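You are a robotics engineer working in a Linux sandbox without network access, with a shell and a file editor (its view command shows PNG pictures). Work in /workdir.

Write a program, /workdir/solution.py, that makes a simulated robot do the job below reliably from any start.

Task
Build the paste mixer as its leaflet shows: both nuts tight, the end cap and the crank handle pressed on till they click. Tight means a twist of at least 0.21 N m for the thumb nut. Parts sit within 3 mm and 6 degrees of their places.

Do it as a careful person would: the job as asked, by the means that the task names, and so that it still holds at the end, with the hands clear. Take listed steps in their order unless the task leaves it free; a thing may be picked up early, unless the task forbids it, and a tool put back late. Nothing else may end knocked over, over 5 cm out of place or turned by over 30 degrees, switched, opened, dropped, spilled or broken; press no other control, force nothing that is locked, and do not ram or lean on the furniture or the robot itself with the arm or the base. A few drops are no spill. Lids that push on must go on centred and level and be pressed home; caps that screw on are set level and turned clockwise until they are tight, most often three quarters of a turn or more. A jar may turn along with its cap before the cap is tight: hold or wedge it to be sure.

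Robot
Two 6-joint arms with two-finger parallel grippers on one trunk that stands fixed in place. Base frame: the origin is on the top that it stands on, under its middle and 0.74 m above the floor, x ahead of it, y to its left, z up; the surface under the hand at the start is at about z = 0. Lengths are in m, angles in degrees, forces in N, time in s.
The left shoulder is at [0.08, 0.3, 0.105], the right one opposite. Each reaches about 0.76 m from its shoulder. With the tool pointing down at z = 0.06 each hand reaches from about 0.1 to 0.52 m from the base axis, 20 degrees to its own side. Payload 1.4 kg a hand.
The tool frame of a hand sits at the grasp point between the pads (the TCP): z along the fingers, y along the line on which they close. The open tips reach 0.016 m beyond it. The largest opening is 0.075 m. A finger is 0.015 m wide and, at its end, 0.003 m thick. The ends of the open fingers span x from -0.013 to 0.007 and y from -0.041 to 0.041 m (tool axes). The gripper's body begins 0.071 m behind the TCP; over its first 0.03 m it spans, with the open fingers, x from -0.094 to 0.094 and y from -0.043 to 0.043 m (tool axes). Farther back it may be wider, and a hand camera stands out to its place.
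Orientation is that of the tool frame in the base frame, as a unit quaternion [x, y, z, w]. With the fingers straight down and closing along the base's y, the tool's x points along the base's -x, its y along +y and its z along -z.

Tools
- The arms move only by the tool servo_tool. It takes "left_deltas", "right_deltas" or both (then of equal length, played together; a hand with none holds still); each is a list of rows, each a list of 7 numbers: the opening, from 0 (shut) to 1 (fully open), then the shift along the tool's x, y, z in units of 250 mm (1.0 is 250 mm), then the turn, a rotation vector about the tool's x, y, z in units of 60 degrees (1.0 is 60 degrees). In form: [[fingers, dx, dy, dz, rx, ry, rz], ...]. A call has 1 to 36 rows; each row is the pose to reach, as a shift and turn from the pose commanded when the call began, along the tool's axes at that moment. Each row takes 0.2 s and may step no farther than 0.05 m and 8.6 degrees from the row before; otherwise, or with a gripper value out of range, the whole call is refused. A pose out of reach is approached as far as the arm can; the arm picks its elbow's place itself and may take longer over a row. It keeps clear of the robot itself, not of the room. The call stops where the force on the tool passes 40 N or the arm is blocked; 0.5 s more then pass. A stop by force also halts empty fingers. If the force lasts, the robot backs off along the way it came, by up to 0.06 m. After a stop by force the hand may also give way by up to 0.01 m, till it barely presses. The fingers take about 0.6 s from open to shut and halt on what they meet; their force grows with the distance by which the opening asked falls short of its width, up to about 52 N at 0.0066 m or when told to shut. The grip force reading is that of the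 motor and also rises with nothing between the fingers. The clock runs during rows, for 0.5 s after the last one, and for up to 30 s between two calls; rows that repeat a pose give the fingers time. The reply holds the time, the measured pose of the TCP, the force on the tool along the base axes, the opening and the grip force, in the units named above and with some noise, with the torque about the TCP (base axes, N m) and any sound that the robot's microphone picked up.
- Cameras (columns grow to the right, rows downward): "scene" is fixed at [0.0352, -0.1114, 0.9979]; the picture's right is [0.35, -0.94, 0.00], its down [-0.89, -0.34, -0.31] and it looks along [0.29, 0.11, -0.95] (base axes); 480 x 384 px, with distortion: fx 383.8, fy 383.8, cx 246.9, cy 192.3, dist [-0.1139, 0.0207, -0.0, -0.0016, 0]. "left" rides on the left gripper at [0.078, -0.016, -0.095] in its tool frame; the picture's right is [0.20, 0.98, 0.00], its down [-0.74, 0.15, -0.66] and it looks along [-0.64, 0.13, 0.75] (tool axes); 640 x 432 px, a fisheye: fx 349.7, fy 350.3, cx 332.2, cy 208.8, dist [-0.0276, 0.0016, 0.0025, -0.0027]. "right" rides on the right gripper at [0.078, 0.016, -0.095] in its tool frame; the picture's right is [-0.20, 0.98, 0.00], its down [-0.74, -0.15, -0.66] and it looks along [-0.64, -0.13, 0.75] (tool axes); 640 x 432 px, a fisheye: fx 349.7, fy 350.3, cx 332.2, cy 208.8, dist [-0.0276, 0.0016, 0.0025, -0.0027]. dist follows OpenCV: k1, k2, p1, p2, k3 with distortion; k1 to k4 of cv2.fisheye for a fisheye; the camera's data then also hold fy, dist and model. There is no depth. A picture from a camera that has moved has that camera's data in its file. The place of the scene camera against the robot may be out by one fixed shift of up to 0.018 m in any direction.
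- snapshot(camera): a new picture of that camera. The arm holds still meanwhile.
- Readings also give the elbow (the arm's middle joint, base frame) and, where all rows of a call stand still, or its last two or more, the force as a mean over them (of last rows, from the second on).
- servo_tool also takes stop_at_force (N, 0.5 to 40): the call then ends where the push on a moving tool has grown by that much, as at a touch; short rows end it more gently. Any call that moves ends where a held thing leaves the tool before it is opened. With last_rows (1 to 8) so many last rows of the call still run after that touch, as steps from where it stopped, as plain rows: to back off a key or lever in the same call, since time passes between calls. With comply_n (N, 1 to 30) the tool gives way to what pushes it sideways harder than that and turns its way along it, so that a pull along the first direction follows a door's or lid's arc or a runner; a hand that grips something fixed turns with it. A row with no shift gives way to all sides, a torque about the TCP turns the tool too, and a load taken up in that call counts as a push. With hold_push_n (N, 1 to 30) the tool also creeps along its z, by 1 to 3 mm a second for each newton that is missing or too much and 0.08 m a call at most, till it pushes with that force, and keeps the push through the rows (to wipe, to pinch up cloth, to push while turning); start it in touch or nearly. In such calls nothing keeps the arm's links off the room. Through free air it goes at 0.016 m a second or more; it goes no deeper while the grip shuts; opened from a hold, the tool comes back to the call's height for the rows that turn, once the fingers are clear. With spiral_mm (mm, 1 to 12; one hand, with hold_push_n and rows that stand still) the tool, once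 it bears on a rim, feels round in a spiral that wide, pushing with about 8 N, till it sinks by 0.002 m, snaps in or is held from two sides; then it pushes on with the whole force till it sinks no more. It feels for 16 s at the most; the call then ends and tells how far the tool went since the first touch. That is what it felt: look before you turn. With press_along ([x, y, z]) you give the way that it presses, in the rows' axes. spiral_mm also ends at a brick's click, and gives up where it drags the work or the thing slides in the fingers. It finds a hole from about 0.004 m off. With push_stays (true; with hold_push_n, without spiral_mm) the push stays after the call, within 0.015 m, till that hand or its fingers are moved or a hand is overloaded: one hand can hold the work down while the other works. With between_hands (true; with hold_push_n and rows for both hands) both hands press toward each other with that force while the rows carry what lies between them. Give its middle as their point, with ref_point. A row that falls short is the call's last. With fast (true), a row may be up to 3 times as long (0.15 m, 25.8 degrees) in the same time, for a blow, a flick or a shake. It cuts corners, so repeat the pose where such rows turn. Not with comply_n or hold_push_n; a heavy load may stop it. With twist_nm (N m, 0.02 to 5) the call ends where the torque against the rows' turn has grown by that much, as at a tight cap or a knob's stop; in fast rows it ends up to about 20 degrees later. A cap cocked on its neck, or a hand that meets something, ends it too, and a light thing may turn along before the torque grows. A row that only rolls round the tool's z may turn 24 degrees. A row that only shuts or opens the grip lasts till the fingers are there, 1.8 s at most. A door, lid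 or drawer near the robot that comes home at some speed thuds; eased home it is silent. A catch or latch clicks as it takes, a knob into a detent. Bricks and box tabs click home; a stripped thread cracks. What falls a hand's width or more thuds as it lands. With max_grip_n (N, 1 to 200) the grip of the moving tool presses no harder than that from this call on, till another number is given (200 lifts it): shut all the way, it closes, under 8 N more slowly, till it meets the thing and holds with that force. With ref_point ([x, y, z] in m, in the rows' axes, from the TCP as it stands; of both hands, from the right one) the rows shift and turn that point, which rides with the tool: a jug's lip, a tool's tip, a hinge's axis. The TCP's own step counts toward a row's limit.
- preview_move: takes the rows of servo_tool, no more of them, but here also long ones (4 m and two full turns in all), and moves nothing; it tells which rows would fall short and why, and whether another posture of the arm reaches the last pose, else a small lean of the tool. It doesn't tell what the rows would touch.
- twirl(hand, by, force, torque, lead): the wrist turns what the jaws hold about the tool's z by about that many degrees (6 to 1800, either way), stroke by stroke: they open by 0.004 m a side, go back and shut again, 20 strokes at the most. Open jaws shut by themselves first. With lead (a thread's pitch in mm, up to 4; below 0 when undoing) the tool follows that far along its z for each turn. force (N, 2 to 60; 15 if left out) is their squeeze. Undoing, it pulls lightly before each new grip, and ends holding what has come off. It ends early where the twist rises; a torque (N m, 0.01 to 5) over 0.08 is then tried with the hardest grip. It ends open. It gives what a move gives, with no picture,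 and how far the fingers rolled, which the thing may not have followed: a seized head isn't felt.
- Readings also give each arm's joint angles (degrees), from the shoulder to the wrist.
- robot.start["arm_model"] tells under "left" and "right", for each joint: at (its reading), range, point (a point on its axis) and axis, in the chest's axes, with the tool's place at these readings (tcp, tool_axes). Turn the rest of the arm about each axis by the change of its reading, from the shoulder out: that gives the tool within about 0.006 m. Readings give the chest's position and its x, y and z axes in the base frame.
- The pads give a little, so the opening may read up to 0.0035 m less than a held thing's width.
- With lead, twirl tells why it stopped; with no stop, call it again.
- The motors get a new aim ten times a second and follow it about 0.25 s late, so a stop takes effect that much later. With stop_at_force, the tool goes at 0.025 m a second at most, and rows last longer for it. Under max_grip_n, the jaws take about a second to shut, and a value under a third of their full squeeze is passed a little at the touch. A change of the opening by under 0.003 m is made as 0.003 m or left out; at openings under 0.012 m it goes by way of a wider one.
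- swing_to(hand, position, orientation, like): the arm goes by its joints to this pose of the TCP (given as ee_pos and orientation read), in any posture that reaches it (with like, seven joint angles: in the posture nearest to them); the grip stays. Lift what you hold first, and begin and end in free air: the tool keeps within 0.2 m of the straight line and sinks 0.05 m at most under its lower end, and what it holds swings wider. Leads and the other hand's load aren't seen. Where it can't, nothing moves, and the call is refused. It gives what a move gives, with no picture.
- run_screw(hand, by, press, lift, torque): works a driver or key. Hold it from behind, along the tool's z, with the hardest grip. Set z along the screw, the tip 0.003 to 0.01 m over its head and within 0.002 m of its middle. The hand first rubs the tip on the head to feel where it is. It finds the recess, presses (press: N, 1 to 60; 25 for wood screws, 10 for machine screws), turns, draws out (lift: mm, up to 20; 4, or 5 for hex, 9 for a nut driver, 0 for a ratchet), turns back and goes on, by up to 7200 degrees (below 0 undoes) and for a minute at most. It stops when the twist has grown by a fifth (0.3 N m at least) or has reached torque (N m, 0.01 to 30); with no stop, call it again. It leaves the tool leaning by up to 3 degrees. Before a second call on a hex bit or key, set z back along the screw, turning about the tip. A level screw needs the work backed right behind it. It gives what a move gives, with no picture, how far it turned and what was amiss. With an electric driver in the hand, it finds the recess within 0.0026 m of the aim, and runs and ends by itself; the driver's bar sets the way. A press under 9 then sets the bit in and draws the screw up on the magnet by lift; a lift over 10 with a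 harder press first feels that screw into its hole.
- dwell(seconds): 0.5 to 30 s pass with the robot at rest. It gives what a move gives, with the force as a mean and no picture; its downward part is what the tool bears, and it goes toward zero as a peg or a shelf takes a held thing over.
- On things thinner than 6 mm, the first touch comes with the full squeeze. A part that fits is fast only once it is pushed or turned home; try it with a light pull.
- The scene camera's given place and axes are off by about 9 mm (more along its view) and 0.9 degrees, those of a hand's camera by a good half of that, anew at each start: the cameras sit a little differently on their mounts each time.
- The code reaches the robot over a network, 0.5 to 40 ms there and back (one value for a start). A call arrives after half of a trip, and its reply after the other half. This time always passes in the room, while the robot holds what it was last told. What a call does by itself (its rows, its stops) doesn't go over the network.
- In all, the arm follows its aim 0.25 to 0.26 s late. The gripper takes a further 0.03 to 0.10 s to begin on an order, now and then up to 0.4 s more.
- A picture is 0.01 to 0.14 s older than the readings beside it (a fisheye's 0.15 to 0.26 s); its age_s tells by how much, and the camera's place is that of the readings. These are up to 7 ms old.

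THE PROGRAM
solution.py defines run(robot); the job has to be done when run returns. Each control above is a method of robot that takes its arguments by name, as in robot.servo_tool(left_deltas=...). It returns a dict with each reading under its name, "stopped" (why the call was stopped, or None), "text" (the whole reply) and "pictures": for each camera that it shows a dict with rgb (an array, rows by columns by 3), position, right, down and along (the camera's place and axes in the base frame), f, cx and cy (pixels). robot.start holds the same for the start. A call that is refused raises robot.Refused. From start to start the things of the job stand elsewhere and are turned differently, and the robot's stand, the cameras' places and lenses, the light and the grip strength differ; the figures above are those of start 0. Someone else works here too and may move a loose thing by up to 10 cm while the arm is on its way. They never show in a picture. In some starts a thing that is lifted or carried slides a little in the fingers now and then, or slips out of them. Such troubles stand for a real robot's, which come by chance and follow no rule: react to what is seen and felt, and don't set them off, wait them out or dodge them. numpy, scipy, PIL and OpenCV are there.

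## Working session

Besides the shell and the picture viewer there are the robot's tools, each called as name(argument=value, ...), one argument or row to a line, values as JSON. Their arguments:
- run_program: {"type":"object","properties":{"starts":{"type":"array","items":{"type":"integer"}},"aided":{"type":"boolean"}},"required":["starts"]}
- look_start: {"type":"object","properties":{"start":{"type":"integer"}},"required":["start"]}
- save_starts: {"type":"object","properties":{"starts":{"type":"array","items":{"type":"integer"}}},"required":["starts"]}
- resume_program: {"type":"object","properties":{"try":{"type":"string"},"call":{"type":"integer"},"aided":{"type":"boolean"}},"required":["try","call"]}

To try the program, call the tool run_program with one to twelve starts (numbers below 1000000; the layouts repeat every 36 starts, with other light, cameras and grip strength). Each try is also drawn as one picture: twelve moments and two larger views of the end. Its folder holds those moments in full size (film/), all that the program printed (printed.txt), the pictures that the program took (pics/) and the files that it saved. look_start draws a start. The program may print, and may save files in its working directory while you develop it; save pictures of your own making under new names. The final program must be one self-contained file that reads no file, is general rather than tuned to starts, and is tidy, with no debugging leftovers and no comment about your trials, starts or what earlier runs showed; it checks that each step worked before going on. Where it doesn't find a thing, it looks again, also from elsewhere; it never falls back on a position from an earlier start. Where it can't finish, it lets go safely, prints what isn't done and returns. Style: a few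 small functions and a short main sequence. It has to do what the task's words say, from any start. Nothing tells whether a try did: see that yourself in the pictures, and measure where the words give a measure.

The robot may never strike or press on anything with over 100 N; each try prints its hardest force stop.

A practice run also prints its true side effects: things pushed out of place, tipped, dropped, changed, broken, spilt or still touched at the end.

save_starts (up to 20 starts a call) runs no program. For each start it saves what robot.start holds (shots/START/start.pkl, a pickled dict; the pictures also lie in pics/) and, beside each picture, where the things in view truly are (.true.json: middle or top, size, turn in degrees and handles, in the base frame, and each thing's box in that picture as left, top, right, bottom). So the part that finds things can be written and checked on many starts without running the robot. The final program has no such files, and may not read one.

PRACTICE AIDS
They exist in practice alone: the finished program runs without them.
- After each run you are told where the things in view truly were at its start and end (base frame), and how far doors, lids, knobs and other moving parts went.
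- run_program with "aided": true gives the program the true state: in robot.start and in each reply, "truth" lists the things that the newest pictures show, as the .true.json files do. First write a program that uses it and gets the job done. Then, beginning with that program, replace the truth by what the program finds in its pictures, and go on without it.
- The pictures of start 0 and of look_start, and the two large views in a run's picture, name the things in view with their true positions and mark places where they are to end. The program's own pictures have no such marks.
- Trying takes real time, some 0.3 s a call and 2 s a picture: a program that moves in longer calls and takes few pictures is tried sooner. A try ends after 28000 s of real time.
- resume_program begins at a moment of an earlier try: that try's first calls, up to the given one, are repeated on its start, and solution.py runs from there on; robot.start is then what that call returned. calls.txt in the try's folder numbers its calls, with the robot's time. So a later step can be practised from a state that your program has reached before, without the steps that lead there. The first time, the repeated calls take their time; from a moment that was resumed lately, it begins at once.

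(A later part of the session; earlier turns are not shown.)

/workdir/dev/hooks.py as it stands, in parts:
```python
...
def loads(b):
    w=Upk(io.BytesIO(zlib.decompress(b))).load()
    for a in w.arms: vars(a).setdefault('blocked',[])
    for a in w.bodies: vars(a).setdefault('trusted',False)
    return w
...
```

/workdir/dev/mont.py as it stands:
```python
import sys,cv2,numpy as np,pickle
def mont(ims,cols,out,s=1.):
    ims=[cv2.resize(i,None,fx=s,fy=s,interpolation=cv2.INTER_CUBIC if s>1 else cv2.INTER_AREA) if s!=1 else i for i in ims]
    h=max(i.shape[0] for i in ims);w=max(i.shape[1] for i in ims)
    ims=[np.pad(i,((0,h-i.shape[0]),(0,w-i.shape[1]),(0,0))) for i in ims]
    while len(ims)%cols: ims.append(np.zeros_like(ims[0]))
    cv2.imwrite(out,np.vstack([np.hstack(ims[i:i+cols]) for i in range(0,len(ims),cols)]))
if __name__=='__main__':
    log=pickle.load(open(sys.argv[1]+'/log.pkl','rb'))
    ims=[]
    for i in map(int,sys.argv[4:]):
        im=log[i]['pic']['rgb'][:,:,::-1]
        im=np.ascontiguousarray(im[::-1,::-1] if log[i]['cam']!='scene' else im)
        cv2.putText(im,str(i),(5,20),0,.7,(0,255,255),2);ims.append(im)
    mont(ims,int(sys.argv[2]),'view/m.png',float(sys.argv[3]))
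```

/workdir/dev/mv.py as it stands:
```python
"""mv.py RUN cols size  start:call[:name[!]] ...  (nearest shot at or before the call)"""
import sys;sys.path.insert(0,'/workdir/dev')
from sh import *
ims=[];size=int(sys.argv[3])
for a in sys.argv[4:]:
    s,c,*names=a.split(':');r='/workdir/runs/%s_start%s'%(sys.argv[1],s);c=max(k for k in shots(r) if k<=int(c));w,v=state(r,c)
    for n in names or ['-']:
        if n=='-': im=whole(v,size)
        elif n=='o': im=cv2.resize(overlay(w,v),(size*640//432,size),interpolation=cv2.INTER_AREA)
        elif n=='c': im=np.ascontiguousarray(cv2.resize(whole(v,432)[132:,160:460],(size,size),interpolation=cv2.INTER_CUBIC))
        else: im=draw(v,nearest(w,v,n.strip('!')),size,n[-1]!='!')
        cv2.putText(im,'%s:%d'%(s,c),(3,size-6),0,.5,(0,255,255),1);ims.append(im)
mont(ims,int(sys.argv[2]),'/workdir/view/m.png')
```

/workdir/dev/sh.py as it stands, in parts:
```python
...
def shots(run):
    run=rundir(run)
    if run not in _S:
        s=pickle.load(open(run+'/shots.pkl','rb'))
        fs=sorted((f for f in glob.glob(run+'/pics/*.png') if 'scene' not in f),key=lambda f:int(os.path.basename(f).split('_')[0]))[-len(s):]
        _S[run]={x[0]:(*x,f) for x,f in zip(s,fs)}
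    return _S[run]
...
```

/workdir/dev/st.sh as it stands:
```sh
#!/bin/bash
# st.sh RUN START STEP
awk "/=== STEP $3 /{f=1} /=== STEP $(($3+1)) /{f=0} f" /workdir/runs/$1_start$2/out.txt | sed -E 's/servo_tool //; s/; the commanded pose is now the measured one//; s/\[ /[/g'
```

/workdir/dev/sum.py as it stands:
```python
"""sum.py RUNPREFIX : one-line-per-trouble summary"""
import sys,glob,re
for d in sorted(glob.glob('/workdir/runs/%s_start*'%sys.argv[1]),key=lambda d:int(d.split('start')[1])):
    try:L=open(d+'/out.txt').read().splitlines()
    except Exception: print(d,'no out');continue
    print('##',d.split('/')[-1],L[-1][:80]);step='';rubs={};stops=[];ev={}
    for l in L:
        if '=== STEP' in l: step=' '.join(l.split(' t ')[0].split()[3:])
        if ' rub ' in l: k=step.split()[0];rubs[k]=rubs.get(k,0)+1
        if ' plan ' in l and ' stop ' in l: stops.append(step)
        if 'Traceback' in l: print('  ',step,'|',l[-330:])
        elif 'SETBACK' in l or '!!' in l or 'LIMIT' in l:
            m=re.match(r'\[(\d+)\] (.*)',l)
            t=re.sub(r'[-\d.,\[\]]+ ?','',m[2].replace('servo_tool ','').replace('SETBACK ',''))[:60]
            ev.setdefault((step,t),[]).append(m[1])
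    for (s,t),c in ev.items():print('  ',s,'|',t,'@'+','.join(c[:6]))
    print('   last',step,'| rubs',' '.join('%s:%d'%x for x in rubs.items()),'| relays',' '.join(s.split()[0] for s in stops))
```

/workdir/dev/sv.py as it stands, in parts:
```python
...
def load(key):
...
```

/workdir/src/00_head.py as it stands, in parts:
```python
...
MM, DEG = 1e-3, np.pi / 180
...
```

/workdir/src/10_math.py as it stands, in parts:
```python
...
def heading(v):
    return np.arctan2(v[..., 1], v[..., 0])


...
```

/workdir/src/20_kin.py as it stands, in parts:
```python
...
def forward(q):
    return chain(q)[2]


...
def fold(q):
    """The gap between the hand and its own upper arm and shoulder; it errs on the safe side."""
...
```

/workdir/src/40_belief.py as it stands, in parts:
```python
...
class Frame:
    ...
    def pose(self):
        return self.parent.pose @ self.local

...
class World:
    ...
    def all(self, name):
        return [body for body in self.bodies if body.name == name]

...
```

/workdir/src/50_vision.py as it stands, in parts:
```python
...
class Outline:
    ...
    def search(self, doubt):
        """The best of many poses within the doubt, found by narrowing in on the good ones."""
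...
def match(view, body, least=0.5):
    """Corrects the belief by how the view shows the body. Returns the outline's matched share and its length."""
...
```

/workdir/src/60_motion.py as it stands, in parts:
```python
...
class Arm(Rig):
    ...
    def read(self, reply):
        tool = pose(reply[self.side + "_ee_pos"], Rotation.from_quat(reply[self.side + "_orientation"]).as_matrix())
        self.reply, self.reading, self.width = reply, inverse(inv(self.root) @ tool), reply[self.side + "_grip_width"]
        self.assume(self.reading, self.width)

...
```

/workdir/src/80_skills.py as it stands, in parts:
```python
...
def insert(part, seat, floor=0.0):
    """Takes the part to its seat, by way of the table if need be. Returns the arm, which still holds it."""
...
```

View /workdir/view/m.png

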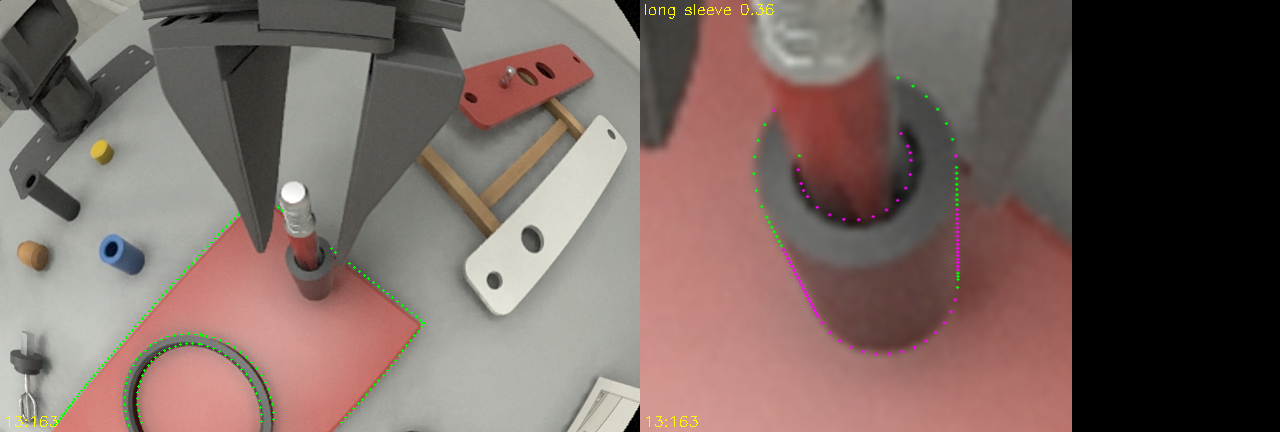

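```bash
cd /workdir && python3 dev/sum.py 023 | cut -c1-150; grep -l "thud" runs/*/out.txt; grep -h "left the tool" runs/02*/out.txt | cut -c1-130; dev/st.sh 024 14 10 | grep -v " rub " | cut -c1-150;  dev/st.sh 024 22 11 | grep -v " rub " | cut -c1-150
```

```text
## 023_start0 [1022] END t 1247 real 3035 cpu 93
   10 short sleeve | the short sleeve does not go down @562
   16 cap | the cap is not in the fingers @906
   16 cap | !! None ('heard''snap') @965
   17 handle | !! None ('heard''snap') @1017
   last 17 handle | rubs 5:1 6:4 10:40 12:3 16:3 | relays 5 15
## 023_start1 [1638] END t 2125 real 5005 cpu 112
   3 deck | !! stopped in row (left hand): the held thing left the tool; @238
   3 deck | stopped in row (left hand): the held thing left the tool; th @238
   6 beater | !! stopped in row (left hand): the arm was blocked; the comm @405
   6 beater | stopped in row (left hand): the arm was blocked; the command @405
   6 beater | the beater is not in the fingers @522
   6 beater | !! stopped in row (right hand): the held thing left the tool @523
   8 small gear | the small gear does not go down @809
   8 small gear | the small gear is not in the fingers @831
   9 small gear | the small gear does not go down @1229
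   13 nut | !! stopped in row (left hand): the held thing left the tool; @1470,1472
   14 nut | !! stopped in row (right hand): the held thing left the tool @1568
   15 crank | LIMIT @1638
   last 15 crank | rubs 6:3 8:132 9:100 12:6 15:26 | relays 3
## 023_start2 [418] locate bush [0.0, 0.0, 0.0, 0.0, 0.0, 0.0]
   4 bush | the bush is nowhere to be seen @363
   4 bush | the bush was not where it had been seen @394
   last 4 bush | rubs 1:1 | relays 
## 023_start3 [1069] END t 1270 real 3262 cpu 96
   6 beater | the beater was not where it had been seen @355
   16 cap | !! None ('heard''snap') @1016
   17 handle | !! None ('heard''snap') @1064
   last 17 handle | rubs 1:3 5:1 8:65 15:20 16:2 | relays 6 6 15
## 023_start4 [41] END t 38 real 36 cpu 1
    | .views = views = [view for arm in world.arms for view in sweep(arm)] ~~~~~^^^^^ File "solution.py", line 1147, in sweep arm.travel(goal) ~~~~~~~
    | !! stopped in row (left hand): the arm was blocked; the comm @41
   last  | rubs  | relays 
## 023_start5 [41] END t 37 real 40 cpu 1
    | .views = views = [view for arm in world.arms for view in sweep(arm)] ~~~~~^^^^^ File "solution.py", line 1147, in sweep arm.travel(goal) ~~~~~~~
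    | !! stopped in row (left hand): the arm was blocked; the comm @41
   last  | rubs  | relays 
## 023_start6 [978] END t 1161 real 1790 cpu 91
   9 small gear | the small gear is nowhere to be seen @568,670,773,876,978
   last 9 small gear | rubs 1:8 2:10 5:5 | relays 6
## 023_start7 [1761] END t 2223 real 5002 cpu 115
   5 beater | the beater was not where it had been seen @310
   6 beater | the beater is nowhere to be seen @563
   6 beater | the beater was not where it had been seen @678
   8 small gear | the small gear does not go down @936,1137,1339
   10 short sleeve | the short sleeve was not where it had been seen @1511
   13 nut | !! stopped in row (right hand): the held thing left the tool @1641
   13 nut | the nut is not in the fingers @1641
   14 nut | LIMIT @1761
   last 14 nut | rubs 8:353 12:8 | relays 
## 023_start8 [418] END t 421 real 1100 cpu 93
   2 bowl | the bowl was not where it had been seen @212
   8 small gear | no grip reaches the small gear @417,417,417,417,417
   last 8 small gear | rubs  | relays 
## 023_start9 [864] END t 1042 real 2550 cpu 93
   16 cap | !! None ('heard''snap') @793
   17 handle | the handle has not clicked @847
   17 handle | !! None ('heard''snap') @859
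   last 17 handle | rubs 8:5 | relays 6
## 023_start10 [41] END t 38 real 43 cpu 1
    | .views = views = [view for arm in world.arms for view in sweep(arm)] ~~~~~^^^^^ File "solution.py", line 1147, in sweep arm.travel(goal) ~~~~~~~
    | !! stopped in row (left hand): the arm was blocked; the comm @41
   last  | rubs  | relays 
## 023_start11 [380] plan beater right cost 4.2 2 tilt 73
   5 beater | the beater was not where it had been seen @309,326,343
   last 6 beater | rubs 0:5 5:1 | relays 5
[238] !! servo_tool stopped in row 6 (left hand): the held thing left the tool; the commanded pose is now the measured one
[238] SETBACK stopped in row 6 (left hand): the held thing left the tool; the commanded pose is now the measured one
[523] !! servo_tool stopped in row 1 (right hand): the held thing left the tool; the commanded pose is now the measured one
[1470] !! servo_tool stopped in row 7 (left hand): the held thing left the tool; the commanded pose is now the measured one
[1472] !! servo_tool stopped in row 6 (left hand): the held thing left the tool; the commanded pose is now the measured one
[1568] !! servo_tool stopped in row 6 (right hand): the held thing left the tool; the commanded pose is now the measured one
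[1641] !! servo_tool stopped in row 4 (right hand): the held thing left the tool; the commanded pose is now the measured one
[894] !! servo_tool stopped in row 7 (left hand): the held thing left the tool; the commanded pose is now the measured one
[896] !! servo_tool stopped in row 6 (left hand): the held thing left the tool; the commanded pose is now the measured one
[1140] !! servo_tool stopped in row 7 (right hand): the held thing left the tool; the commanded pose is now the measured one
[1142] !! servo_tool stopped in row 5 (right hand): the held thing left the tool; the commanded pose is now the measured one
[551] === STEP 10 short sleeve t 563 real 741 cpu 40
[551] plan short sleeve right cost 1.7 2 tilt 40
[555] seen 0.84
[558] seen 0.86
[563] gripped short sleeve width 19.0 off [0.9 -0.6 -0. ] | err [-2.2 -0.3 -0. ] tilt 0/0
[566] held 0.52 [0.2 -0.2 -0.8 0.1 -0.1 -0.1] w 19.0 mixer 0.95 | err [-0.9 0.5 0.4] tilt 0/0
[570] jolt short sleeve 0.59 -> 0.84
[570] held 0.84 [-0.3 -0. 2. -0.2 7.7 0.1] w 19.0 mixer 0.91 | err [-2.4 1.2 -1.9] tilt 8/0
[577] held 0.81 [-0. -0. 0. -0.1 0.2 0.1] w 19.0 mixer 1.00 | err [-2.2 1.3 -1. ] tilt 0/8
[587] sunk [0.3 1.7 31.6] twist 0 [3.7, 6.9, 0.9] | err [-2. 0.4 -0.3] tilt 1/8
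[600] held 0.78 [-0.2 -0. 0.3 -0.1 -0.6 0.1] w 19.0 mixer 0.50 | err [-0.9 2.8 -1.9] tilt 1/8
[609] sunk [1.6 1.3 30.2] twist 0 [-0.6, 0.1, 2.5] | err [-1.5 1.6 -1.8] tilt 1/8
[622] held 0.78 [0.1 -0.1 -0.2 -0.2 0.6 0.2] w 19.0 mixer 0.89 | err [-2.1 2.3 -1.3] tilt 0/8
[630] sunk [0.2 1.1 33.3] twist 0 [0.7, 1.6, 1.0] | err [-2.5 0.3 -1.7] tilt 1/8
[634] sunk [0.7 1.5 30.5] twist 0 [1.5, 2.0, 2.4] | err [-1.8 0.7 -1.4] tilt 1/8
[647] held 0.81 [-0. -0. 0.1 -0.1 -0.4 0.1] w 19.0 mixer 0.92 | err [-1.9 2.4 -0.8] tilt 1/7
[656] sunk [0.9 1.2 30.4] twist 0 [0.5, 1.4, 3.0] | err [-1.4 1. -1.6] tilt 1/8
[666] SETBACK the short sleeve does not go down
[679] plan short sleeve right cost 1.6 2 tilt 40
[683] seen 0.91
[686] seen 0.84
[692] gripped short sleeve width 19.0 off [-1.3 0.6 -2. ] | err [-1.1 0.6 -0.4] tilt 0/0
[695] held 0.69 [-0.5 -0.1 -0.5 0.4 0.3 -0.4] w 19.0 mixer 0.82 | err [-0.8 -0.7 0.4] tilt 1/1
[699] held 0.65 [0.1 -0. -0.2 -0. -0.4 0.1] w 18.7 mixer 0.89 | err [-0.3 0.4 0.4] tilt 0/0
[704] held 0.65 [0.1 0. -0.1 -0.1 -0.3 0.1] w 18.7 mixer 0.91 | err [-0.9 -0.2 -0.2] tilt 0/0
[711] sunk [0.4 1.3 -0.4] twist 0 [1.3, 1.6, 4.0] | err [-0.6 0.4 -0.3] tilt 1/1
[715] FITTED short sleeve 0.87 [0.3 0.8 0.1 0.3 -0.3 0. ] | err [-0.2 0.3 0.1] tilt 0/0
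[595] === STEP 11 short sleeve t 632 real 823 cpu 40
[595] plan short sleeve right cost 3.0 2 tilt 30
[601] seen 0.84
[604] seen 0.78
[610] gripped short sleeve width 18.8 off [-0.4 0.1 -0.8] | err [1.1 -1.5 -0.4] tilt 0/0
[613] jolt short sleeve 0.71 -> 0.87
[613] held 0.87 [1. 0.1 -2.7 -0.4 -0.6 -0.2] w 18.8 mixer 1.00 | err [0.8 -1.5 2.1] tilt 1/0
[617] held 0.84 [0.2 -0. -0.1 0. 0.1 0.1] w 18.8 mixer 0.91 | err [-0.1 0.9 3. ] tilt 0/1
[621] held 0.84 [0.1 0. -0.1 0. 0. 0. ] w 18.8 mixer 0.78 | err [-1.6 1.5 3.5] tilt 0/1
[632] sunk [-2.4 -0.1 3.3] twist 0 [1.5, -0.5, 4.2] | err [-1.5 0.8 3.4] tilt 1/1
[645] held 0.60 [-0.1 0. -0.3 0. -1.1 0. ] w 18.8 mixer 0.90 | err [0.5 0.9 3.5] tilt 1/1
[651] sunk [-1. 0.3 3.5] twist 0 [0.4, -0.9, 4.5] | err [0.1 1.1 3.6] tilt 1/2
[664] held 0.63 [-0.2 -0. -0.3 0.1 -1.4 0. ] w 18.8 mixer 0.93 | err [0.5 0.8 4. ] tilt 1/2
[670] sunk [-0.7 0.7 5.3] twist 0 [1.5, 0.1, 2.9] | err [0.2 0.1 4.3] tilt 1/2
[683] held 0.65 [-0.1 -0.1 -0.3 0.3 -1.2 0.2] w 18.8 mixer 0.91 | err [0.5 0.7 4.5] tilt 1/2
[689] sunk [-0.8 1. 4.7] twist 0 [1.9, 1.5, 2.2] | err [0.3 0.4 3.7] tilt 1/2
[699] SETBACK the short sleeve does not go down
[710] plan short sleeve right cost 2.0 2 tilt 20
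[714] seen 0.92
[717] seen 0.71
[723] gripped short sleeve width 18.8 off [0.5 -0.2 0.5] | err [1.8 -0.9 -0. ] tilt 0/0
[726] jolt short sleeve 0.71 -> 0.86
[726] jolt short sleeve 0.86 -> 0.86
[726] held 0.86 [1.7 0.1 -2.7 0.2 -0.7 -0.1] w 18.8 mixer 0.77 | err [2.4 -1.1 2.9] tilt 1/0
[730] held 0.70 [0.1 0. -0.1 0. 0.1 -0. ] w 18.8 mixer 0.67 | err [-1.9 0.5 3.2] tilt 0/1
[734] held 0.69 [0.1 0. -0.1 -0.1 0.1 -0.1] w 18.8 mixer 0.85 | err [-1.6 0.6 3.2] tilt 0/1
[749] sunk [1.2 -1.9 3.4] twist 0 [1.3, -1.3, 6.3] | err [-1.4 1.3 3.4] tilt 1/2
[762] held 0.58 [0.2 0. -0.3 0.1 -0.6 -0.1] w 18.8 mixer 0.97 | err [-0.6 0.6 4. ] tilt 0/1
[768] sunk [-0.1 -1.2 3.9] twist 0 [1.0, -0.3, 5.0] | err [-0. 1.3 3.9] tilt 1/2
[781] held 0.54 [0.2 0.1 -0.2 0. -0.2 0. ] w 18.8 mixer 0.99 | err [-0.5 1.1 4.4] tilt 0/2
[789] sunk [0.1 -1.1 4.2] twist 0 [-0.8, 0.6, 2.1] | err [-0.1 1. 4.2] tilt 1/2
[802] held 0.59 [0.2 0.1 -0.2 -0.1 -0.2 -0. ] w 18.8 mixer 0.98 | err [-0.6 0.8 4.7] tilt 1/2
[811] sunk [0.4 -1. 4.2] twist 0 [1.4, 1.1, 6.0] | err [-0.3 0.9 4.2] tilt 1/2
[821] SETBACK the short sleeve does not go down
[832] plan short sleeve right cost 4.2 stop 9 tilt 20
[836] seen 0.89
[839] seen 0.83
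[846] gripped short sleeve width 18.8 off [0.2 0.2 0.7] | err [1.3 0.3 0. ] tilt 0/0
[849] held 0.84 [0.3 0.1 -0.3 0.3 -0.9 -0. ] w 18.8 mixer 0.88 | err [1.6 0.7 0.5] tilt 1/0
[861] plan short sleeve right cost 1.9 2 tilt 20
[866] seen 0.87
[869] seen 0.78
[876] gripped short sleeve width 18.8 off [-1.2 -0.9 -1.4] | err [-1.4 -0.8 -0. ] tilt 0/0
[879] held 0.84 [-0.2 0. 0.1 0.1 -1.2 0.1] w 18.8 mixer 1.00 | err [-1. 0.2 0.6] tilt 1/1
[883] held 0.80 [0.1 0.1 -0.1 -0.1 0. -0. ] w 18.8 mixer 0.91 | err [1.7 0.2 0.9] tilt 1/2
[888] held 0.82 [0.1 0.1 -0.1 -0.1 -0. -0. ] w 18.8 mixer 0.94 | err [1.9 0.3 0.7] tilt 0/1
[897] sunk [-0.1 0.7 1. ] twist 0 [3.9, 0.3, 6.7] | err [1.1 0. 1.1] tilt 1/1
[901] jolt short sleeve 0.67 -> 0.93
[901] jolt short sleeve 0.93 -> 0.93
[901] FITTED short sleeve 0.93 [-0. 2.3 2.6 -1.6 0.5 0.2] | err [2.1 -0.3 2.6] tilt 2/0
```

```bash
cd /workdir && python3 dev/mv.py 024 4 340 14:566:short! 14:570:short! 14:577:short! 14:699:short!  22:613:short! 22:617:short! 22:726:short! 22:901:short!
```

```text
(no output)
```

View /workdir/view/m.png

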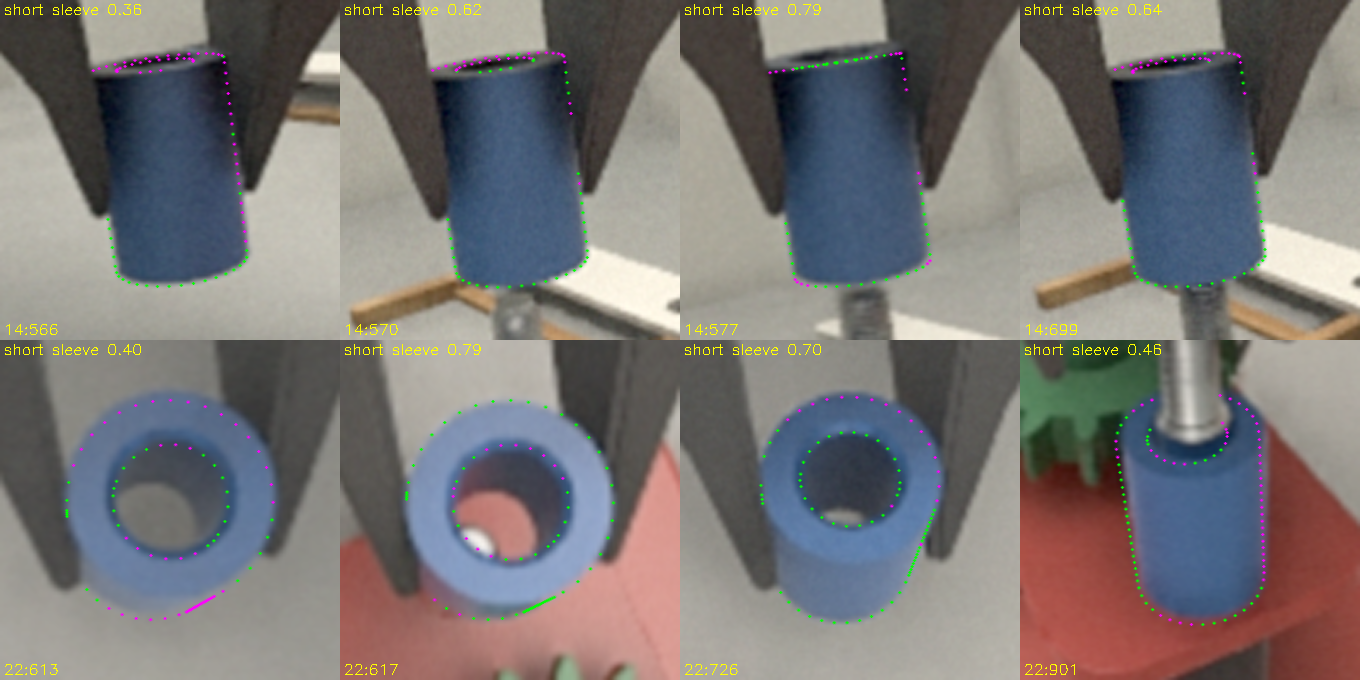

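```bash
cd /workdir && cat > dev/jolts.py <<'E'
import sys,glob,re,numpy as np
rows=[]
for d in sorted(glob.glob('/workdir/runs/%s_start*'%sys.argv[1])):
    L=open(d+'/out.txt').read().splitlines();prev=None;j=None
    for l in L:
        m=re.match(r'\[(\d+)\] jolt (.*) ([\d.]+) -> ([\d.]+)',l)
        if m:
            j=[m[1],m[2],m[3],m[4]] if not j or j[:2]!=[m[1],m[2]] else j[:3]+[m[4]];continue
        e=re.search(r'err \[(.*?)\] tilt (\S+)',l)
        if j and re.match(r'\[%s\] (held|parent|FITTED)'%j[0],l):
            mv=re.findall(r'\[(.*?)\]',l)[1]
            rows.append((l.split()[1],float(j[2]),'%s:%s %s %s>%s'%(d.split('start')[1],*j),mv if 'held' in l else '',prev if 'held' in l else '',e and e[1]+' t'+e[2]));j=None
        if e:prev=e[1]+' t'+e[2]
for r in sorted(rows):
    if r[0]==sys.argv[2]:print(*r[2:],sep=' | ')
E
python3 dev/jolts.py 024 held
```

```text
14:1211 base 0.14>0.96 |  0.1 0. -0.1 0. 0.2 0.1 | 0.5 1.2 2.1 t1/2 | None
22:358 base 0.18>0.99 |  0.3 0. -0.1 16.1 0.3 11.9 |  3. 3.2 -2.2 t83/83 | 2.9 3.4 0.1 t84/83
15:350 beater 0.31>0.78 | -3.8 0.1 0.4 -0.2 -6.2 -0.8 |  1.4 -2.4 -0.2 t83/83 | 0.5 1.2 4.1 t89/82
19:981 base 0.32>0.85 |  1.2 -0.3 -0.1 0.3 0.8 -0.  | -1.1 -0.4 0.2 t0/0 | -1.3 0.1 2.2 t1/0
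19:1015 crank 0.38>0.76 |  0.6 0.2 -0. -0.4 -2.4 -0.  |  0.2 -7.9 0.4 t1/0 | -0.2 -0.6 0.4 t2/3
20:718 cover 0.44>0.87 |  1.7 -0.1 3.3 -0.1 -1.2 0.  | -0.8 -0.4 -0.3 t1/1 | -1.2 0. 0.8 t1/1
21:804 short sleeve 0.56>0.79 | -1.3 0.3 2.4 0.2 2.7 -0.4 |  0.6 0.6 -0.3 t0/1 |  2.2 1.3 -1.6 t3/0
14:570 short sleeve 0.59>0.84 | -0.3 -0. 2. -0.2 7.7 0.1 | -0.9 0.5 0.4 t0/0 | -2.4 1.2 -1.9 t8/0
21:758 short sleeve 0.59>0.80 |  0.5 -0.2 -2.4 -0.2 -1.8 0.  | -1.1 -1. -0.6 t0/0 | -1.7 -1.5 1.4 t1/1
15:597 short sleeve 0.61>0.84 |  1.2 -0.1 -2.9 -0.2 -1. 0.  |  0.9 0.7 -1.3 t0/0 |  0.3 -1.6 1.8 t1/0
18:611 short sleeve 0.62>0.83 |  1.2 -0.4 -2.2 -0.6 -1.6 0.  | -0.7 -0.8 -0.4 t0/0 |  0.6 -1.7 1.3 t2/0
13:833 long sleeve 0.66>0.87 | -0.9 0. -1.8 -0.3 0.6 -0.1 |  0.3 -0.5 -1.1 t1/1 | -0.8 0.2 0.8 t1/1
16:638 short sleeve 0.66>0.90 |  0.1 -0.1 -3.4 -0.2 -1.4 0.4 |  0.9 -1.6 -1.5 t0/0 | -0. -2. 1. t1/1
13:318 long sleeve 0.70>0.95 | -0.8 -0. -1.4 0.2 3.4 -0.6 |  1.1 -0.6 -0.8 t1/1 | -0.5 -0.1 0.7 t4/2
16:438 beater 0.70>0.87 |  0.9 0. -1.8 -0.1 -2.3 -0.1 | -2.4 3. -0.2 t1/1 | -1.9 1.9 -1.4 t2/1
22:613 short sleeve 0.71>0.87 |  1. 0.1 -2.7 -0.4 -0.6 -0.2 |  1.1 -1.5 -0.4 t0/0 |  0.8 -1.5 2.1 t1/0
22:726 short sleeve 0.71>0.86 |  1.7 0.1 -2.7 0.2 -0.7 -0.1 |  1.8 -0.9 -0.  t0/0 |  2.4 -1.1 2.9 t1/0
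19:1052 cap 0.72>0.92 | -1.4 0.1 2. -0. -3.1 0.2 | -2.1 -0.3 0.9 t0/3 | None
18:130 long sleeve 0.74>0.88 |  1. -0.1 -1.9 -0.1 -0.3 -0.3 | -0.5 0.7 0.  t0/0 | 0. 0.8 1.7 t0/0
20:1060 handle 0.74>0.93 |  0.7 -0. -0.4 -1.1 6.3 -1.2 |  1.9 0.9 -0.2 t2/2 | None
12:552 beater 0.78>0.94 |  0.9 -0.2 -2.6 -17.6 -1.6 -10.1 | -0.6 -2.6 -2.7 t83/82 |  0.1 -3.2 0.1 t81/82
21:188 long sleeve 0.80>0.94 | -0.7 0.2 -1.1 0. 0.8 -0.2 |  1.8 -0.4 -0.9 t0/0 |  0.4 -0.8 0.5 t1/1
21:461 beater 0.83>0.94 |  1.3 -0.2 -1.9 15.7 0.9 12.2 | -1.4 -3.4 -1.7 t83/83 | -1. -1.9 1.3 t84/83
23:370 beater 0.83>0.97 |  -3.8 0.4 2.3 14. 2. -13.9 | -0.2 0. -1.7 t83/85 | -4.2 -1. -1.6 t82/85
18:1025 handle 0.85>0.96 |  0.9 0.1 -0.9 -0.3 -5.5 1.1 | -0.1 0.4 1.1 t1/1 | None
23:131 long sleeve 0.88>0.94 | -0.8 -0.2 -0.6 0.2 2.3 0.1 | -0.8 0.6 -0.4 t0/0 | -0.5 -0.2 0.5 t3/1
```

```bash
cd /workdir && python3 dev/jolts.py 024 parent | sed 's/ |  |  |//'; echo; python3 dev/jolts.py 024 FITTED | sed 's/ |  |  |//'; grep -H "jolt base" runs/024*/out.txt | sed 's/runs.024_start//; s/.out.txt//'
```

```text
14:1155 drive gear 0.25>0.67 0.4 0.8 0.  t1/1
14:1207 crank 0.37>0.77 0.5 1.2 2.1 t1/2
18:977 drive gear 0.41>0.71 -0.1 0.4 1.1 t1/1
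20:1006 drive gear 0.52>0.85  0.6 1.1 -0.1 t2/2
20:1011 drive gear 0.54>0.89  1.9 0.9 -0.2 t2/2
18:543 beater 0.59>0.80  0.5 -0.2 -1.6 t1/0
22:532 beater 0.65>0.99  1.1 0.3 -1.7 t1/0
20:1064 crank 0.77>0.93 0.6 0.8 2.4 t1/3
21:1146 drive gear 0.79>0.94 -1.1 0.4 -0.3 t1/3
15:528 beater 0.81>0.91  0.3 0.1 -1.7 t1/0
20:560 beater 0.85>0.99  0.3 -0.5 -1.7 t1/0
12:674 beater 0.87>0.99  0.4 0.7 -1.7 t1/0

19:1171 handle 0.05>0.79 None
22:1333 handle 0.07>0.88 -0.6 0.6 2.1 t2/4
20:1132 handle 0.10>0.68 None
22:1226 crank 0.15>0.88  2.2 0.9 -0.1 t3/3
14:1239 handle 0.26>0.89 None
21:1097 crank 0.48>0.98  0.6 0.7 -0.  t4/5
20:968 crank 0.50>0.96  1.1 0.8 -0.5 t4/5
20:658 short sleeve 0.51>0.85 -2.6 -1.1 2.6 t1/0
23:612 short sleeve 0.58>0.87 -1.3 -2.3 3.1 t2/0
12:260 bowl 0.59>0.81 -2.1 0.7 -0.7 t3/0
22:1347 handle 0.63>0.98 None
20:204 long sleeve 0.66>0.85 -1.2 0.5 0.3 t0/0
22:901 short sleeve 0.67>0.93  2.1 -0.3 2.6 t2/0
18:282 bowl 0.68>0.90  0.5 -0.3 0.5 t2/0
16:409 beater 0.69>0.98  0.5 2. -3.  t1/0
12:768 short sleeve 0.76>0.88 -1.2 -0.2 1.6 t1/0
18:637 short sleeve 0.76>0.89  0.9 -2.2 2.5 t1/0
14:1135 crank 0.77>0.91  1.4 1.3 -0.2 t3/3
18:481 beater 0.83>0.98 -0.9 1. -2.4 t0/0
23:453 beater 0.83>0.97 -1.6 0.7 -2.3 t0/0
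12:[469] jolt base 0.33 -> 0.92
12:[469] jolt base 0.92 -> 0.92
14:[1211] jolt base 0.14 -> 0.96
14:[1211] jolt base 0.96 -> 0.96
15:[413] jolt base 0.46 -> 0.74
16:[232] jolt base 0.31 -> 0.92
16:[267] jolt base 0.49 -> 0.80
19:[971] jolt base 0.30 -> 0.89
19:[971] jolt base 0.89 -> 0.89
19:[981] jolt base 0.32 -> 0.85
19:[1015] jolt base 0.03 -> 0.88
21:[892] jolt base 0.25 -> 0.76
21:[892] jolt base 0.76 -> 0.76
22:[348] jolt base 0.12 -> 0.98
22:[348] jolt base 0.98 -> 0.98
22:[358] jolt base 0.18 -> 0.99
22:[358] jolt base 0.99 -> 0.99
23:[801] jolt base 0.37 -> 0.88
```

```bash
cd /workdir && cat > dev/basetrack.py <<'E'
import sys;sys.path.insert(0,'/workdir/dev')
from sh import *
for s in sys.argv[2:]:
    r='/workdir/runs/%s_start%s'%(sys.argv[1],s);last=None;first=None;pc=0;print('start',s)
    for c,x in shots(r).items():
        w=loads(x[3]);b=w.all('base')[0]
        if not b.fitted or c<116:continue
        p=np.r_[b.pose[:2,3]/MM,heading(b.pose[:3,0])/DEG]
        if first is None:first=last=p
        if norm((p-last)*[1,1,2])>1.5:print('  after',pc,ps,(pq/DEG).round(),'base',(p-first).round(1))
        last=p;pc=c;ps=x[1];pq=next(a for a in w.arms if a.side==x[1]).reading
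E
python3 dev/basetrack.py 024 12 14 16 19 21 22 23
```

```text
start 12
  after 469 left [-25.  50.  53.  72. -23. -69.] base [-2.  -1.7  0.4]
start 14
  after 1211 right [ 72.  12.  95.  64.  43. -97.] base [ 2.  -0.7 -0.4]
start 16
  after 267 left [ 6. 20. 98. 63. 11. 97.] base [ 0.   2.3 -0.1]
start 19
  after 971 right [ 16.  65.  36.  77. -28.  93.] base [ 8.1 -1.  -0.9]
  after 981 right [ 15.  67.  29.  82. -29.  93.] base [11.4 -0.7 -1.1]
  after 1015 right [ 37.  15.  74.  77. -14. -49.] base [ 0.5 -0.3 -0.1]
start 21
start 22
  after 348 right [ 33.  61.  44.  81.  35. -51.] base [-1.1 -1.4 -0.2]
  after 358 right [ 32.  61.  39.  86.  35. -52.] base [-3.7 -1.4 -0.2]
start 23
  after 801 right [ 22.  -7. 127.  50.  13.  52.] base [-0.9  2.9 -0. ]
```

```bash
cd /workdir && dev/st.sh 024 19 15 | cut -c1-160; dev/st.sh 024 22 5 | head -14| cut -c1-160; python3 dev/mv.py 024 3 340 19:967:o 19:971:o 19:974:o 19:981:o 22:348:o 22:358:o
```

```text
[964] === STEP 15 crank t 1065 real 1746 cpu 53
[964] plan crank right cost 6.4 stop 6 tilt 30
[968] seen 0.41
[971] jolt base 0.30 -> 0.89
[971] jolt base 0.89 -> 0.89
[971] seen 0.53
[978] gripped crank width 21.2 off [2.3 -0.5 -1.6] | err [-1.1 -0.4 0.2] tilt 0/0 dyaw 0
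[981] jolt base 0.32 -> 0.85
[981] held 0.79 [1.2 -0.3 -0.1 0.3 0.8 -0. ] w 21.2 mixer 0.85 | err [-1.3 0.1 2.2] tilt 1/0 dyaw 0
[993] plan crank right cost 3.0 2 tilt 20
[997] seen 0.75
[1000] seen 0.76
[1008] gripped crank width 21.2 off [-0.4 -0.2 -0.3] | err [-0.4 -7.6 0.1] tilt 0/0 dyaw 1
[1011] held 0.90 [-0.1 -0.3 0.4 0.6 -1. 0.5] w 21.2 mixer 1.00 | err [0.2 -7.9 0.4] tilt 1/0 dyaw 1
[1015] jolt base 0.03 -> 0.88
[1015] jolt crank 0.38 -> 0.76
[1015] jolt crank 0.76 -> 0.76
[1015] held 0.76 [0.6 0.2 -0. -0.4 -2.4 -0. ] w 21.2 mixer 0.88 | err [-0.2 -0.6 0.4] tilt 2/3 dyaw -0
[1015] parent 0.75 [60.8 0.3 14. -0.1 0.1 -0.2] | err [-0.1 -0.5 0.8] tilt 0/0 dyaw -0
[1021] held 0.84 [-0.1 -0.1 0.2 0.1 -0.3 -0. ] w 21.2 mixer 0.90 | err [0.8 -0.7 0.5] tilt 1/0 dyaw -0
[1021] parent 0.80 [60.9 0.3 14. -0.1 0.1 -0.2] | err [0. -0.5 0.8] tilt 0/0 dyaw -0
[1029] sunk [0.7 0.7 -0.7] twist 0 [3.6, 3.7, 3.0] | err [0.7 -0.8 0.6] tilt 0/0 dyaw -0
[1033] FITTED crank 0.84 [-0.3 0.3 -1.4 -0. -0. -0.4] | err [-2.1 -0.3 0.9] tilt 0/3 dyaw -1
[327] === STEP 5 beater t 364 real 424 cpu 29
[327] plan beater left cost 5.7 4 tilt 38
[332] seen 0.96
[335] seen 1.00
[339] SETBACK something is in the arm's way
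[339] plan beater right cost 6.0 6 tilt 53
[345] seen 0.77
[348] jolt base 0.12 -> 0.98
[348] jolt base 0.98 -> 0.98
[348] seen 0.84
[355] gripped beater width 7.0 off [0.4 -0.3 -0.8] | err [3. 3.2 -2.2] tilt 83/83 dyaw 5
[358] jolt base 0.18 -> 0.99
[358] jolt base 0.99 -> 0.99
[358] held 0.83 [0.3 0. -0.1 16.1 0.3 11.9] w 7.0 mixer 0.99 | err [2.9 3.4 0.1] tilt 84/83 dyaw 20
```

View /workdir/view/m.png

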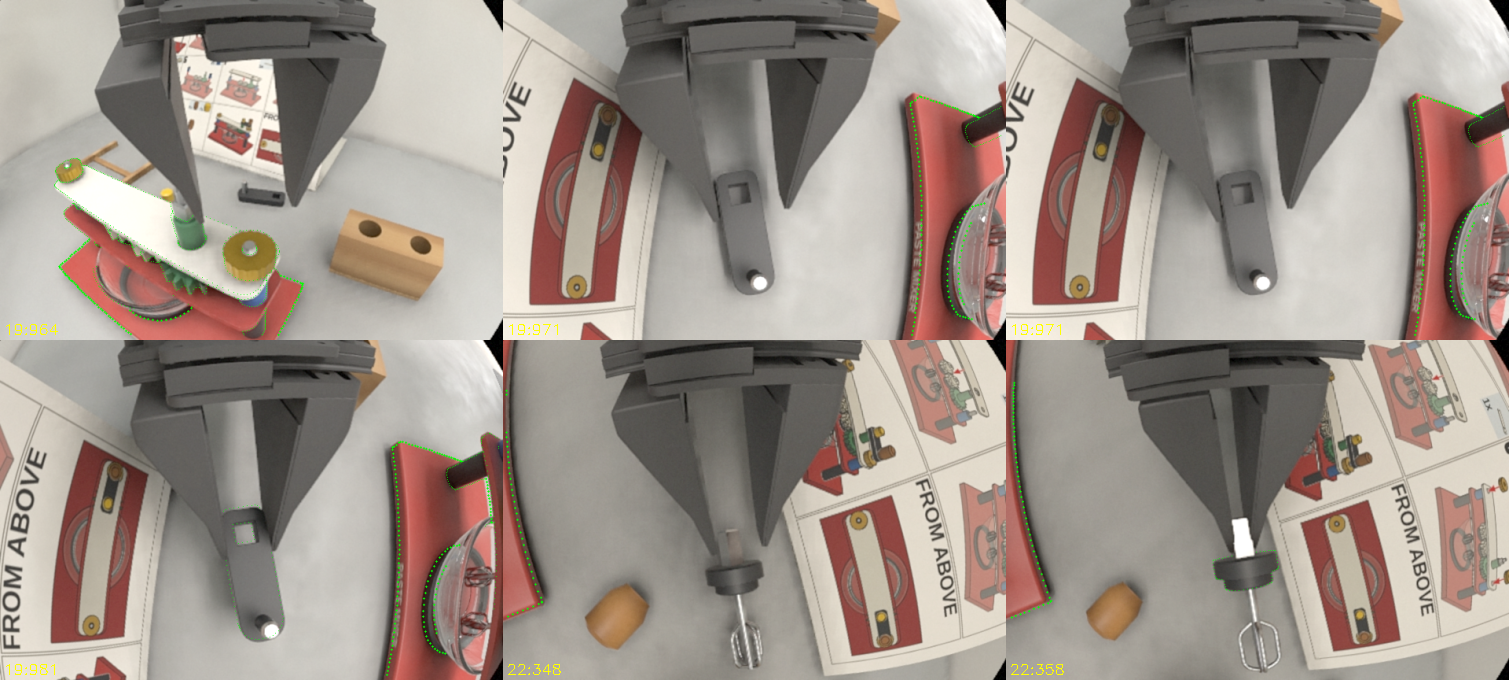

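```bash
cd /workdir && cat > dev/pl.py <<'E'
"""pl.py RUN start:a-b ..."""
import sys;sys.path.insert(0,'/workdir/dev')
from sh import *
np.set_printoptions(precision=1)
for a in sys.argv[2:]:
    s,r=a.split(':');lo,hi=map(int,r.split('-'));print(a)
    for c,side,aim,q,f,stop,text in pickle.load(open('/workdir/runs/%s_start%s/plays.pkl'%(sys.argv[1],s),'rb')):
        if lo<=c<=hi:print(' '.join(str(x) for x in (c,side[0],np.int32(np.round(q/DEG)),'lag',(aim-q)/DEG,'%.1fmm'%(norm((forward(aim)-forward(q))[:3,3])/MM),'z%.0f'%(forward(q)[2,3]/MM+105),'F',f[:3],'fold %.0f'%(fold(q)/MM),(stop or '')[:20])).replace('  ',' ').replace('  ',' '))
E
python3 dev/pl.py 024 19:965-981 22:329-358 21:592-603 12:305-312 19:195-205 23:1012-1022
```

```text
19:965-981
965 r [ 17 62 36 79 -28 94] lag [-0.4 2.3 -4. 2.3 -0.4 -0.4] 3.9mm z56 F [2.4 0.9 1.2] fold 191 
966 r [ 17 62 37 79 -28 94] lag [-0.5 1.7 -3. 1.6 -0.5 -0.5] 4.0mm z50 F [-11.5 -2.6 -1.1] fold 192 
969 r [ 16 64 37 76 -28 93] lag [-0.3 1.7 -2.4 0.9 -0.4 -0.1] 4.9mm z30 F [-11.9 -1.8 -1.3] fold 196 
972 r [ 16 65 37 75 -28 93] lag [-0.2 0.4 0.1 -0.5 -0.3 0.1] 3.3mm z20 F [-7.3 -1.2 0.4] fold 198 
973 r [ 16 65 37 75 -28 94] lag [-0.2 0.5 0.2 -0.5 -0.5 -0.2] 4.2mm z19 F [ 0.1 -0.4 0.4] fold 199 
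974 r [ 16 65 38 74 -29 93] lag [-0.1 0.9 -1. 0.4 0.2 -0.2] 4.2mm z18 F [11. 2.1 1.4] fold 201 
975 r [ 16 65 39 74 -29 93] lag [-0. 0.8 -0.7 0.1 0.6 -0. ] 5.5mm z17 F [5. 0.9 2.6] fold 201 
978 r [ 16 65 39 73 -29 93] lag [-0.1 1. -1.1 0.4 0.6 -0.1] 6.0mm z17 F [ 1.3 -0.2 2. ] fold 201 
979 r [ 15 67 28 82 -29 93] lag [ 0.2 0.6 -0.9 0.8 -0.3 0. ] 2.9mm z50 F [10. 1.1 0.3] fold 184 
22:329-358
329 l [-45 50 57 24 21 51] lag [ 0.3 0.8 -1.1 0.5 0.7 0.5] 3.0mm z85 F [-4.5 4.2 -1.7] fold 286 
330 l [-44 50 58 23 22 51] lag [ 0.2 0.8 -0.8 0.3 0.4 0.2] 3.5mm z81 F [ 4.1 -4.4 1. ] fold 287 
333 l [-45 51 60 19 22 51] lag [ 0.1 0.6 -0.4 0.1 0.5 0.1] 4.2mm z61 F [ 0.3 -0.5 0.2] fold 292 
336 l [-45 51 62 17 22 51] lag [ 0.2 1. -1. 0.6 0.5 0.1] 5.5mm z52 F [ 3.5 -2. 0.3] fold 295 
337 l [-45 52 61 17 22 51] lag [ 0.2 1. -0.5 0.5 0.5 0.2] 7.7mm z51 F [-2.5 2.4 1. ] fold 294 
338 l [-45 52 61 17 22 51] lag [ 0.2 0.9 -0.2 0.3 0.4 0.1] 9.3mm z51 F [-1.5 -0.2 0.1] fold 295 
339 l [-45 52 61 17 22 51] lag [ 0. -0. -0.7 0.4 0.1 0. ] 4.5mm z51 F [ 3.7 -4.6 -0.2] fold 294 
340 l [-45 51 56 23 22 51] lag [-0. -0.4 -0.4 0.5 0. -0.1] 5.6mm z76 F [-3.4 3.2 -1.6] fold 287 
341 l [ 25 -40 112 84 0 1] lag [-0.1 0. 0.4 -0.2 -0.3 -0.9] 1.8mm z204 F [ 2.2 -2.2 0.1] fold 4 
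342 r [ 33 57 46 82 36 -52] lag [-0. 0.7 -1. 0.4 0. -0.1] 1.7mm z69 F [-6. -7.2 -1.2] fold 131 
343 r [ 33 57 45 82 36 -52] lag [ 0.1 -0.1 0.6 -0.5 -0. -0.2] 2.2mm z65 F [0. 0.1 0.7] fold 130 
346 r [ 33 61 44 81 36 -51] lag [-0.2 0.3 -0.3 0. -0.2 0. ] 2.2mm z42 F [-4.9 -4.5 -0.1] fold 130 
349 r [ 32 61 46 79 36 -51] lag [-0.2 0.4 -0. -0. -0.2 -0.3] 3.4mm z33 F [5.7 4.8 0.6] fold 132 
350 r [ 32 61 46 79 35 -51] lag [-0.1 0.5 -0.8 0.3 -0.2 -0.1] 1.4mm z30 F [-7.9 -5.7 0. ] fold 133 
351 r [ 32 61 46 79 35 -51] lag [-0.1 0.6 -1. 0.4 -0.2 -0. ] 1.6mm z30 F [-2. 0.3 -0.2] fold 133 
352 r [ 32 61 46 78 36 -51] lag [-0.1 0.6 -0.6 0.3 -0.3 -0.1] 2.5mm z29 F [ 6.4 5.4 -0.2] fold 133 
355 r [ 32 61 46 78 35 -52] lag [ 0. 0.5 -0.8 0.5 0. 0.3] 0.9mm z28 F [-0.5 0.6 0.3] fold 134 
356 r [ 32 61 39 86 35 -52] lag [-0.2 0.4 -0.8 0.6 -0.2 -0.3] 1.7mm z61 F [-4.5 -3.3 -1.2] fold 125 
21:592-603
592 r [54 36 57 72 -2 -7] lag [ 0.1 0.3 0.5 -0.6 0.3 0.1] 4.0mm z123 F [2. 2.4 3.6] fold 117 
593 r [54 36 57 72 -2 -7] lag [ 0. -0. 0.1 -0. 0. 0. ] 0.2mm z123 F [0.8 1.8 1.5] fold 117 
594 r [54 39 44 82 -2 -7] lag [-0. 0.5 -0.7 0.5 -0. -0.1] 0.9mm z158 F [1.3 2.3 0.7] fold 84 
597 r [ 15 59 28 69 -25 -50] lag [ 0.2 -0.4 0.9 -0.6 0.1 0.1] 1.8mm z78 F [-4.5 -1.4 0. ] fold 189 
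598 r [ 15 59 33 66 -25 -50] lag [-0. -0.7 -0.3 0.2 -0. -0.1] 7.9mm z65 F [-5.2 -1.4 -1.3] fold 197 
601 r [ 15 65 23 72 -26 -51] lag [ 0.2 4.7 1.9 0.7 0.9 -0. ] 56.1mm z47 F [-8.3 -2.4 11. ] fold 180 
602 r [ 15 64 25 72 -26 -51] lag [ 0.2 4.5 -0.2 5.3 0.7 0.3] 51.5mm z47 F [-6.5 -2.4 6.4] fold 183 
603 r [ 15 65 24 72 -27 -51] lag [ 0.1 -0.4 1.4 -0.6 0.1 0.1] 3.7mm z50 F [-6.3 -1.6 -1.3] fold 182 
12:305-312
306 r [81 24 94 69 -6 20] lag [ 0. 0. 0. -0. 0. 0.] 0.0mm z51 F [0.7 0.1 0.4] fold 92 out of reach
309 r [81 24 94 69 -6 20] lag [ 0. 0. 0. 0. -0. -0.] 0.0mm z51 F [-0.2 0. 0.5] fold 92 out of reach
310 r [81 24 94 69 -6 20] lag [ 0. 0. 0. 0. -0. -0.] 0.0mm z51 F [ 0.1 -0.6 1.2] fold 92 out of reach
311 r [81 24 94 69 -6 20] lag [ 0. 0. 0. 0. -0. -0.] 0.0mm z51 F [0.9 0.2 0.3] fold 92 out of reach
312 r [81 24 94 69 -6 20] lag [ 0. 0. 0. 0. -0. -0.] 0.0mm z51 F [0.1 0.5 1. ] fold 92 out of reach
19:195-205
197 r [86 27 85 33 7 14] lag [ 0. -0. 0. -0. -0. 0.] 0.0mm z79 F [-0.7 0. 0.4] fold 212 out of reach
198 r [86 28 85 33 7 14] lag [ 0. 0. 0. 0. 0. -0.] 0.0mm z78 F [0.5 0.5 0.9] fold 213 out of reach
199 r [86 28 85 33 7 14] lag [ 0. 0. 0. 0. -0. -0.] 0.0mm z78 F [-0.1 -1.1 1.2] fold 213 out of reach
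200 r [86 28 85 33 7 14] lag [ 0. 0. 0. 0. -0. -0.] 0.0mm z78 F [ 0.5 -0.9 0.2] fold 213 out of reach
201 r [86 28 85 33 7 14] lag [ 0. 0. 0. 0. -0. -0.] 0.0mm z78 F [ 1. -0.9 1.1] fold 213 out of reach
202 r [86 28 85 33 7 14] lag [ 0. 0. 0. 0. -0. -0.] 0.0mm z78 F [ 0.4 -0.6 0.3] fold 213 out of reach
203 r [86 28 85 33 7 14] lag [ 0. 0. 0. 0. -0. -0.] 0.0mm z78 F [0.7 0.2 1.4] fold 213 out of reach
204 r [86 28 85 33 7 14] lag [ 0. 0. 0. 0. -0. -0.] 0.0mm z78 F [-0.8 -1. 0.7] fold 213 out of reach
23:1012-1022
1012 r [ 91 -26 139 53 -13 -27] lag [-0.2 -0.7 0.7 -0.6 0.4 -0.9] 2.7mm z59 F [-0.3 3.7 2.3] fold -59 
1013 r [ 91 -26 139 53 -13 -27] lag [0. 0. 0. 0. 0. 0.] 0.0mm z59 F [-0.4 0.8 1.5] fold -59 out of reach
1016 r [ 91 -26 139 53 -13 -27] lag [0. 0. 0. 0. 0. 0.] 0.0mm z59 F [0.1 0.6 0.2] fold -59 out of reach
1019 r [ 91 -26 139 53 -13 -27] lag [0. 0. 0. 0. 0. 0.] 0.0mm z59 F [0.7 0.8 0.5] fold -59 out of reach
1020 r [ 91 -26 139 53 -13 -27] lag [0. 0. 0. 0. 0. 0.] 0.0mm z59 F [ 0.6 0.7 -0.1] fold -59 out of reach
1021 r [ 91 -26 139 53 -13 -27] lag [0. 0. 0. 0. 0. 0.] 0.0mm z59 F [-0.8 2.4 0.6] fold -59 out of reach
1022 r [ 91 -26 139 53 -13 -27] lag [0. 0. 0. 0. 0. 0.] 0.0mm z59 F [0.1 0.2 0.3] fold -59 out of reach
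```

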